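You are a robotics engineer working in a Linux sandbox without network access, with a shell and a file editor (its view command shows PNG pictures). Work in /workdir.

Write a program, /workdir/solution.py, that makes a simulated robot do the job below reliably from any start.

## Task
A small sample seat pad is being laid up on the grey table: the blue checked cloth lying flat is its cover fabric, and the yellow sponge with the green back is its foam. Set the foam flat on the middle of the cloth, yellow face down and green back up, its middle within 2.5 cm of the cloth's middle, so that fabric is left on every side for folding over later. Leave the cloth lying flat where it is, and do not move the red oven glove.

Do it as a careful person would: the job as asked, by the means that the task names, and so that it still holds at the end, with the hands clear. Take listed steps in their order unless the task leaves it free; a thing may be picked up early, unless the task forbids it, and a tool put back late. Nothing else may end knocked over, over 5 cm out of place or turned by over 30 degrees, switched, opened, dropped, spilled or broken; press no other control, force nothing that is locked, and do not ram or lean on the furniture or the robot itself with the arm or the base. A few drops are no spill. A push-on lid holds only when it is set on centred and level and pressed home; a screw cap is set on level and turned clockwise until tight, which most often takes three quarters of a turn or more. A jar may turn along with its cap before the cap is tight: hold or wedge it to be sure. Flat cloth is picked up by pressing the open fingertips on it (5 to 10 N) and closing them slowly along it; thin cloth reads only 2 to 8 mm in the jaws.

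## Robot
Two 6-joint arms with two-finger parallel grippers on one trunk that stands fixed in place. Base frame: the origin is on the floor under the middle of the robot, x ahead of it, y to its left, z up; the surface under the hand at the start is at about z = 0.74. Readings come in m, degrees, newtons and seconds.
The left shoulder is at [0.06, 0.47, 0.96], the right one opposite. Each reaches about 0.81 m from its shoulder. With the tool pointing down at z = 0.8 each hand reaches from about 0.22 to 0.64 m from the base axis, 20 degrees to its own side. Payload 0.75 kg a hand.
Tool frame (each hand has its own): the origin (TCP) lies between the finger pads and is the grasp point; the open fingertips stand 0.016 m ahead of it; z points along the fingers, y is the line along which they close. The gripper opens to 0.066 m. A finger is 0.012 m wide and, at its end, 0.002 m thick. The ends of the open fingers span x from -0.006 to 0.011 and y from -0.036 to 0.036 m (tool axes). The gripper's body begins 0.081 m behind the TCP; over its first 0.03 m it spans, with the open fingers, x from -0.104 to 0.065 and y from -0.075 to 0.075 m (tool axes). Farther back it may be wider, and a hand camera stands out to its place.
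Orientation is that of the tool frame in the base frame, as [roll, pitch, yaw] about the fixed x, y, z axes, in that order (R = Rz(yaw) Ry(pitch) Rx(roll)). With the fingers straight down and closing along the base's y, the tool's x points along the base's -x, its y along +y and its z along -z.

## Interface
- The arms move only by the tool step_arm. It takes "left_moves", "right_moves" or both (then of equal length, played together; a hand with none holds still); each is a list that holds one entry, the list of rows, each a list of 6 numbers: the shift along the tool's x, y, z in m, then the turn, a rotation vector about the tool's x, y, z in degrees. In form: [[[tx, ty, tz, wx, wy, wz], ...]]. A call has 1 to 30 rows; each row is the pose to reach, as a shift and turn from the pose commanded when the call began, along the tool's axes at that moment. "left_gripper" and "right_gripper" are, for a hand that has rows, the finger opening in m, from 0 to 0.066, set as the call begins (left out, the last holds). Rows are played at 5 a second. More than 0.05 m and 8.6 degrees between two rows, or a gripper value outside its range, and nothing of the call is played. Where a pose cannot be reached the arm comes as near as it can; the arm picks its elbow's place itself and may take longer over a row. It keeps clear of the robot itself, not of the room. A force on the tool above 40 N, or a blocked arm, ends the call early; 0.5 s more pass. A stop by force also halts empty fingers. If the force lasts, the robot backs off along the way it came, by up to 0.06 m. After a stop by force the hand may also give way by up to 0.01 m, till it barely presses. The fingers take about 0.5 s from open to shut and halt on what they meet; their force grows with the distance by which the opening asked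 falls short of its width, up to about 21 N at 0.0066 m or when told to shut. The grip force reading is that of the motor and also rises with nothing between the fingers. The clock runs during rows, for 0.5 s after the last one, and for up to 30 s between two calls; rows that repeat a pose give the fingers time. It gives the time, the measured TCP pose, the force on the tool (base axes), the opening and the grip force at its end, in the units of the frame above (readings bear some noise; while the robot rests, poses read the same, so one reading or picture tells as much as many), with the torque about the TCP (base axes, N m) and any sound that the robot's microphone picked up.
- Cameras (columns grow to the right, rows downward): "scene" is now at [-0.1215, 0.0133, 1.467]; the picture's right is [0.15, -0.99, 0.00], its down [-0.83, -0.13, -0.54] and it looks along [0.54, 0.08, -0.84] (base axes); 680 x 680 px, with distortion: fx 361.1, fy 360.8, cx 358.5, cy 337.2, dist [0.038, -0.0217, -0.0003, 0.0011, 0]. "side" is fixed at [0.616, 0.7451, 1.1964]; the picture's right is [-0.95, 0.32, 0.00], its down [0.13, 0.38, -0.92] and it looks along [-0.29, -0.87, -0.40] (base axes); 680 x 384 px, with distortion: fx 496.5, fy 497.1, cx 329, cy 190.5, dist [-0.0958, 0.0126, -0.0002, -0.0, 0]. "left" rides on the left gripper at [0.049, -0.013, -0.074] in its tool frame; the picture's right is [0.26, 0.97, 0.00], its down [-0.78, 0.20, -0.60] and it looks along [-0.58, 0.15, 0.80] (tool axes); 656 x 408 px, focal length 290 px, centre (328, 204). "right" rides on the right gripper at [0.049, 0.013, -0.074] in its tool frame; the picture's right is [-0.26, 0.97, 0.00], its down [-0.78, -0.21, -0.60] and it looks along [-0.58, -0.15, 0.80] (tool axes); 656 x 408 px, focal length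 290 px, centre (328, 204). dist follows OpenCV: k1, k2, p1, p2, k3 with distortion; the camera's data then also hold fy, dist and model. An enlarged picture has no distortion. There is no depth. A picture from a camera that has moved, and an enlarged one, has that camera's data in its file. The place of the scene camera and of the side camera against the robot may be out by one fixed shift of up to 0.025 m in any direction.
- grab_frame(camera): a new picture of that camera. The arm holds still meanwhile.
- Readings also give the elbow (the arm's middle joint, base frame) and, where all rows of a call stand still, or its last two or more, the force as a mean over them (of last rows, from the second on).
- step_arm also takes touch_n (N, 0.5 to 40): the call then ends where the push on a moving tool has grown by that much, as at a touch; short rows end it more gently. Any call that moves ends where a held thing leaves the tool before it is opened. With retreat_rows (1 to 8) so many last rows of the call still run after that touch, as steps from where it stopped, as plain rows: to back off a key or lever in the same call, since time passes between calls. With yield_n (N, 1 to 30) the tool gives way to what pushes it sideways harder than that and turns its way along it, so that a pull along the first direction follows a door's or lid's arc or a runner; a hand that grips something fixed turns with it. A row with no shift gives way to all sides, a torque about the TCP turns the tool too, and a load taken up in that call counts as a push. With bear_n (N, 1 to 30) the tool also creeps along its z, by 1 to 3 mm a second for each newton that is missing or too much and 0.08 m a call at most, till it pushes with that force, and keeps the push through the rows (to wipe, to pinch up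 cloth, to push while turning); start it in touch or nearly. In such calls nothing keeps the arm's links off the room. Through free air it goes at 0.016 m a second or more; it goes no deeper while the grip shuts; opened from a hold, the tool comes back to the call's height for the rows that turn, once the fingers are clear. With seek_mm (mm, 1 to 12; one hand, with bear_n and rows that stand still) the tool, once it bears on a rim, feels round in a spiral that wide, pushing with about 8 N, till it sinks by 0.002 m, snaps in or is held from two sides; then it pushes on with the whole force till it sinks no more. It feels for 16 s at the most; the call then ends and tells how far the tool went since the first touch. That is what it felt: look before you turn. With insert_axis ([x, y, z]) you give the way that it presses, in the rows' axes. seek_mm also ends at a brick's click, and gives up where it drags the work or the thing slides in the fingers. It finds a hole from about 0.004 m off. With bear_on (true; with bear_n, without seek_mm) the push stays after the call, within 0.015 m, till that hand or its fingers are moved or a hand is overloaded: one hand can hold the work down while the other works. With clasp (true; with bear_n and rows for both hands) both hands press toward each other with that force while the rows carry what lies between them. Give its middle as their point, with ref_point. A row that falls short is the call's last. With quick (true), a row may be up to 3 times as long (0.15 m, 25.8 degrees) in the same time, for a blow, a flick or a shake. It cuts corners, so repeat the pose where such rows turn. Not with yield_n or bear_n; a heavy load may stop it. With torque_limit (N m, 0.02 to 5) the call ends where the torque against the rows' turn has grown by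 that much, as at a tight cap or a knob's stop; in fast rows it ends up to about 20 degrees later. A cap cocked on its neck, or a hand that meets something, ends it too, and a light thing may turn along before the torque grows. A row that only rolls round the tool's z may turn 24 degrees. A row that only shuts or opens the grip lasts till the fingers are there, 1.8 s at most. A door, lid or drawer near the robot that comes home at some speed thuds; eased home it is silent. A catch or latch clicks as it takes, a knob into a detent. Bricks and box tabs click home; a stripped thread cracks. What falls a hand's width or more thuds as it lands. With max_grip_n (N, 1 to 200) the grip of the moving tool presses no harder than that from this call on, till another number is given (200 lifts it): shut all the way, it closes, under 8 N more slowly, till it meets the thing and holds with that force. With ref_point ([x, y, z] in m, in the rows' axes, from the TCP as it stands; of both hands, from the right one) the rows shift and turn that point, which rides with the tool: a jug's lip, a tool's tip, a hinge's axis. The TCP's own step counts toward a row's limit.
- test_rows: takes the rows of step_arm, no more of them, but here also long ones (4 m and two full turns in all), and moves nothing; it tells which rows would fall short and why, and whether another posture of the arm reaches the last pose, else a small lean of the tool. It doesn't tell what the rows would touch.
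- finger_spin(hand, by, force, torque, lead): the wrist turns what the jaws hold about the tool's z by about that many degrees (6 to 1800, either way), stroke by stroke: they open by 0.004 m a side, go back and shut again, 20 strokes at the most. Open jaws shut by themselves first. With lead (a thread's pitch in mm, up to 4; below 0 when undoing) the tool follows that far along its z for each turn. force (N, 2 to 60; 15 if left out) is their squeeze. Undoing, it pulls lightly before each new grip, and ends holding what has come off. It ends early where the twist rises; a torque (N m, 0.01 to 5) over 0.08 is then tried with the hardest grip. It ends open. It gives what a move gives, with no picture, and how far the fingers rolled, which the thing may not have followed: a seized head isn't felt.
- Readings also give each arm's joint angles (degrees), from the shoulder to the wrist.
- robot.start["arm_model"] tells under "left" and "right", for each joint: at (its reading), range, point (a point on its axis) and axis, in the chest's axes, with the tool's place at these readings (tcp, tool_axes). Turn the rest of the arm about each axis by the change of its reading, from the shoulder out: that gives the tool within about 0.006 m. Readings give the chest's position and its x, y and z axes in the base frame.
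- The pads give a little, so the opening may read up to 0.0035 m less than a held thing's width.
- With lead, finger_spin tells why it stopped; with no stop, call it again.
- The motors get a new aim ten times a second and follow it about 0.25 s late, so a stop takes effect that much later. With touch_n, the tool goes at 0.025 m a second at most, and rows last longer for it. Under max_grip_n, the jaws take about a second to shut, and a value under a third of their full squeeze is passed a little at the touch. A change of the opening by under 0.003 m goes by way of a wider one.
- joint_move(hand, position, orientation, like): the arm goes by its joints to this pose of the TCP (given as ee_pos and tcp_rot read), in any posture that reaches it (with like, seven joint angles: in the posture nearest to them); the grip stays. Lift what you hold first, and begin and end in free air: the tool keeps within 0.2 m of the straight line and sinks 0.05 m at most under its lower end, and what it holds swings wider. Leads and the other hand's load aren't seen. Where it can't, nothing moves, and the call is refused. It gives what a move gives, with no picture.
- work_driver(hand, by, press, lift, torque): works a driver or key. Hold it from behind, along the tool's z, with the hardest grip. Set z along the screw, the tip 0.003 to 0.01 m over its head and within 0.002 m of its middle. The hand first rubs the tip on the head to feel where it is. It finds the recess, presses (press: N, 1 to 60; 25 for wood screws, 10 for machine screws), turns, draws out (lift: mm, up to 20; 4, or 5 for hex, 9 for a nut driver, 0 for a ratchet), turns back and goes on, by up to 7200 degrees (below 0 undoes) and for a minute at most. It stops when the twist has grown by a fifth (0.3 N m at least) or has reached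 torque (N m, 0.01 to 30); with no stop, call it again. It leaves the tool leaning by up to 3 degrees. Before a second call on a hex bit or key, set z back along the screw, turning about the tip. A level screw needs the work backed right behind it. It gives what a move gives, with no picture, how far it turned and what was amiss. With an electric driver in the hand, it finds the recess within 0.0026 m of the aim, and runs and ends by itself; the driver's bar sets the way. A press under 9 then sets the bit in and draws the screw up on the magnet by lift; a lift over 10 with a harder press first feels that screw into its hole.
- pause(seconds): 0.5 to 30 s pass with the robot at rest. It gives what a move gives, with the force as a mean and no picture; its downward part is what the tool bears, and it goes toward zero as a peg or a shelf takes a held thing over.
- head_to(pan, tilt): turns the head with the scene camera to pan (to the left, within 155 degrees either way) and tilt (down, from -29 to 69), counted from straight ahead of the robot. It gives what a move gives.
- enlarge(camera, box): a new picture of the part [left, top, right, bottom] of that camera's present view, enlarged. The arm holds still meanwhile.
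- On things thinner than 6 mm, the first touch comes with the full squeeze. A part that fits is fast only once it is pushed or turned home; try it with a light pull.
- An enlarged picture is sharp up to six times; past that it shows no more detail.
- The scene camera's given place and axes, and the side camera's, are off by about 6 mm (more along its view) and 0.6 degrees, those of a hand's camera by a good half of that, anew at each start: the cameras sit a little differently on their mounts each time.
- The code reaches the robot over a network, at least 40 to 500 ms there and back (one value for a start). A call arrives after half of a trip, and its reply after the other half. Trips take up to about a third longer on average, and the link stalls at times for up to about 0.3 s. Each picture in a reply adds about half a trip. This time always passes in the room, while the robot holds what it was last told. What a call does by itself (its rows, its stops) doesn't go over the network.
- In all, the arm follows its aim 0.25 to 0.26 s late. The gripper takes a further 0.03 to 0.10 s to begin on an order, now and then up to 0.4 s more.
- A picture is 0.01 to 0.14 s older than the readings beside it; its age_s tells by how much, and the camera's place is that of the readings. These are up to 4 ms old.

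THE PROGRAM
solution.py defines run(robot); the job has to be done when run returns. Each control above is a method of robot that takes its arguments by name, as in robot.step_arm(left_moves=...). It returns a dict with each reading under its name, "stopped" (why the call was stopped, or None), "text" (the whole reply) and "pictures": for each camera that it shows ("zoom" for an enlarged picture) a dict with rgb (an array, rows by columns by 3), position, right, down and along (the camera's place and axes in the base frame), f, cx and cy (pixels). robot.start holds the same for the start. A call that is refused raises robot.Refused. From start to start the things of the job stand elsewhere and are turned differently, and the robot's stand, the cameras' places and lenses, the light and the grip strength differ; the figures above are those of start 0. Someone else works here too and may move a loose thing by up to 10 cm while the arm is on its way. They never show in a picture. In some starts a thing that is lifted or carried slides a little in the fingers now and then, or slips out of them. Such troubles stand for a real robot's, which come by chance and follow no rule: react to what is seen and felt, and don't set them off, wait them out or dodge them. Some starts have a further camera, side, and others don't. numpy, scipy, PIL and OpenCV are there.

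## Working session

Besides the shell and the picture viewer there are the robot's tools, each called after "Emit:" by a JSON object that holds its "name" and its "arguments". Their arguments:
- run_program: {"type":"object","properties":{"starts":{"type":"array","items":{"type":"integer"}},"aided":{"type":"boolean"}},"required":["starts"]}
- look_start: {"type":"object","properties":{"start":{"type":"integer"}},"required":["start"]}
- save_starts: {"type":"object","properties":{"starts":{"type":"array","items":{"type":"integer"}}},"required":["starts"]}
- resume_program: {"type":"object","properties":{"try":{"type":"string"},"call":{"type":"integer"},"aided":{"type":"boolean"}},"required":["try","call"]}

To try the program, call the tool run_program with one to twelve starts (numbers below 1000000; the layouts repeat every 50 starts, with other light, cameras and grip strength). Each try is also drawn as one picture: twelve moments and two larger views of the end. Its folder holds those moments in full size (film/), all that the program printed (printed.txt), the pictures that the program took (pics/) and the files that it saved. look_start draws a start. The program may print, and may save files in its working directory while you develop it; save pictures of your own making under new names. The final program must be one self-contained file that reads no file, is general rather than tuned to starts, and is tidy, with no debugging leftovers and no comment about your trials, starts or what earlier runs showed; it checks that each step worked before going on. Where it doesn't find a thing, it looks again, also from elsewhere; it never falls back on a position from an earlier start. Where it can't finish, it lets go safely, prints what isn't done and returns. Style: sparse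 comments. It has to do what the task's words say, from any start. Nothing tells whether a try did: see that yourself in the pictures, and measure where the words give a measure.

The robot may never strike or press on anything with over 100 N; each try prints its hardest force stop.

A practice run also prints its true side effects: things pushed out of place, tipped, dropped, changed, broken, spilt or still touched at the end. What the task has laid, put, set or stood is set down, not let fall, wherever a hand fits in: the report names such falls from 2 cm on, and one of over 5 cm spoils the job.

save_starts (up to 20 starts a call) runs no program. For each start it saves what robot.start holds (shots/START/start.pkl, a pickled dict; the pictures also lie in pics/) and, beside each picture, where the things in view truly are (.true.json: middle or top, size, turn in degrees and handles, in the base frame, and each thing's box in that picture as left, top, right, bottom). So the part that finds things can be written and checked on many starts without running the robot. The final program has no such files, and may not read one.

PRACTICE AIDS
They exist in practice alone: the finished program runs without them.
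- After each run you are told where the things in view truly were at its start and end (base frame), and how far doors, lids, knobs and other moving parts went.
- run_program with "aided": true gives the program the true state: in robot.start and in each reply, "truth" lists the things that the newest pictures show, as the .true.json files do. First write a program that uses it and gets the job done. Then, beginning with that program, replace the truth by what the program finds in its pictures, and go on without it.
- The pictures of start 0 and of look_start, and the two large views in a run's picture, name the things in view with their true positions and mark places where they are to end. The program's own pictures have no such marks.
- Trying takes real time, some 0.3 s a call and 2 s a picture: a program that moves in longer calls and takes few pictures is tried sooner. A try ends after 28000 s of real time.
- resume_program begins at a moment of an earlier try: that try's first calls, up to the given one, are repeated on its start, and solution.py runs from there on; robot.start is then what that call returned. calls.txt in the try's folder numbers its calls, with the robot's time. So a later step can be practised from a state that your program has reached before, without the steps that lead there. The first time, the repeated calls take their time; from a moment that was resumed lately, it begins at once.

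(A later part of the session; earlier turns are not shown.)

View /workdir/dev/seq.jpg

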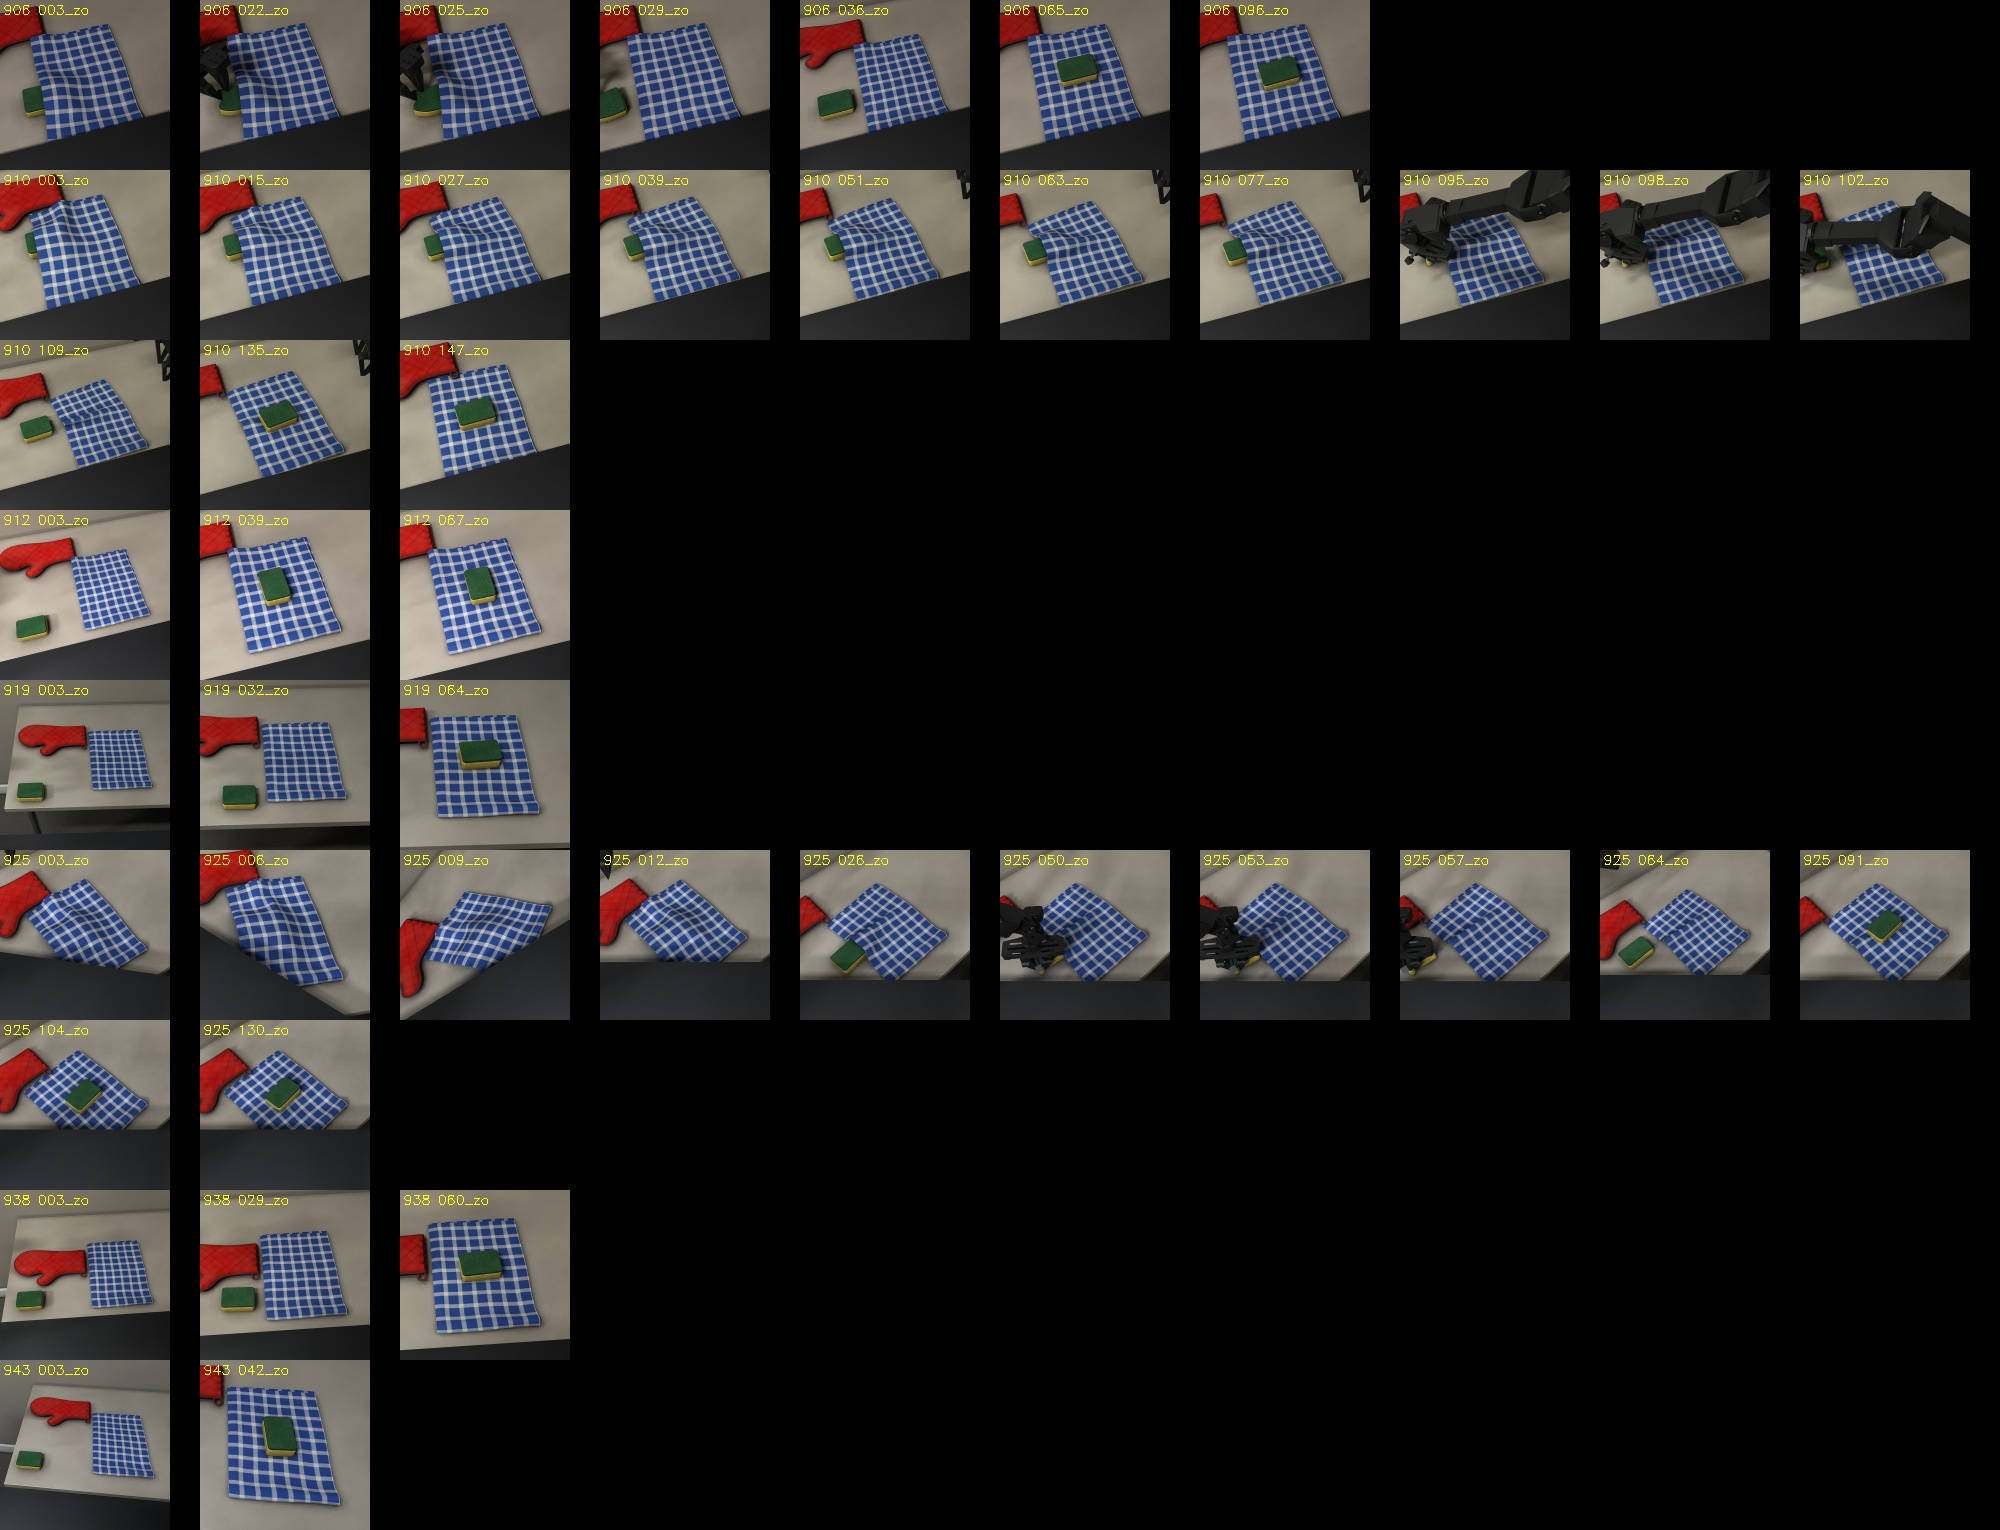

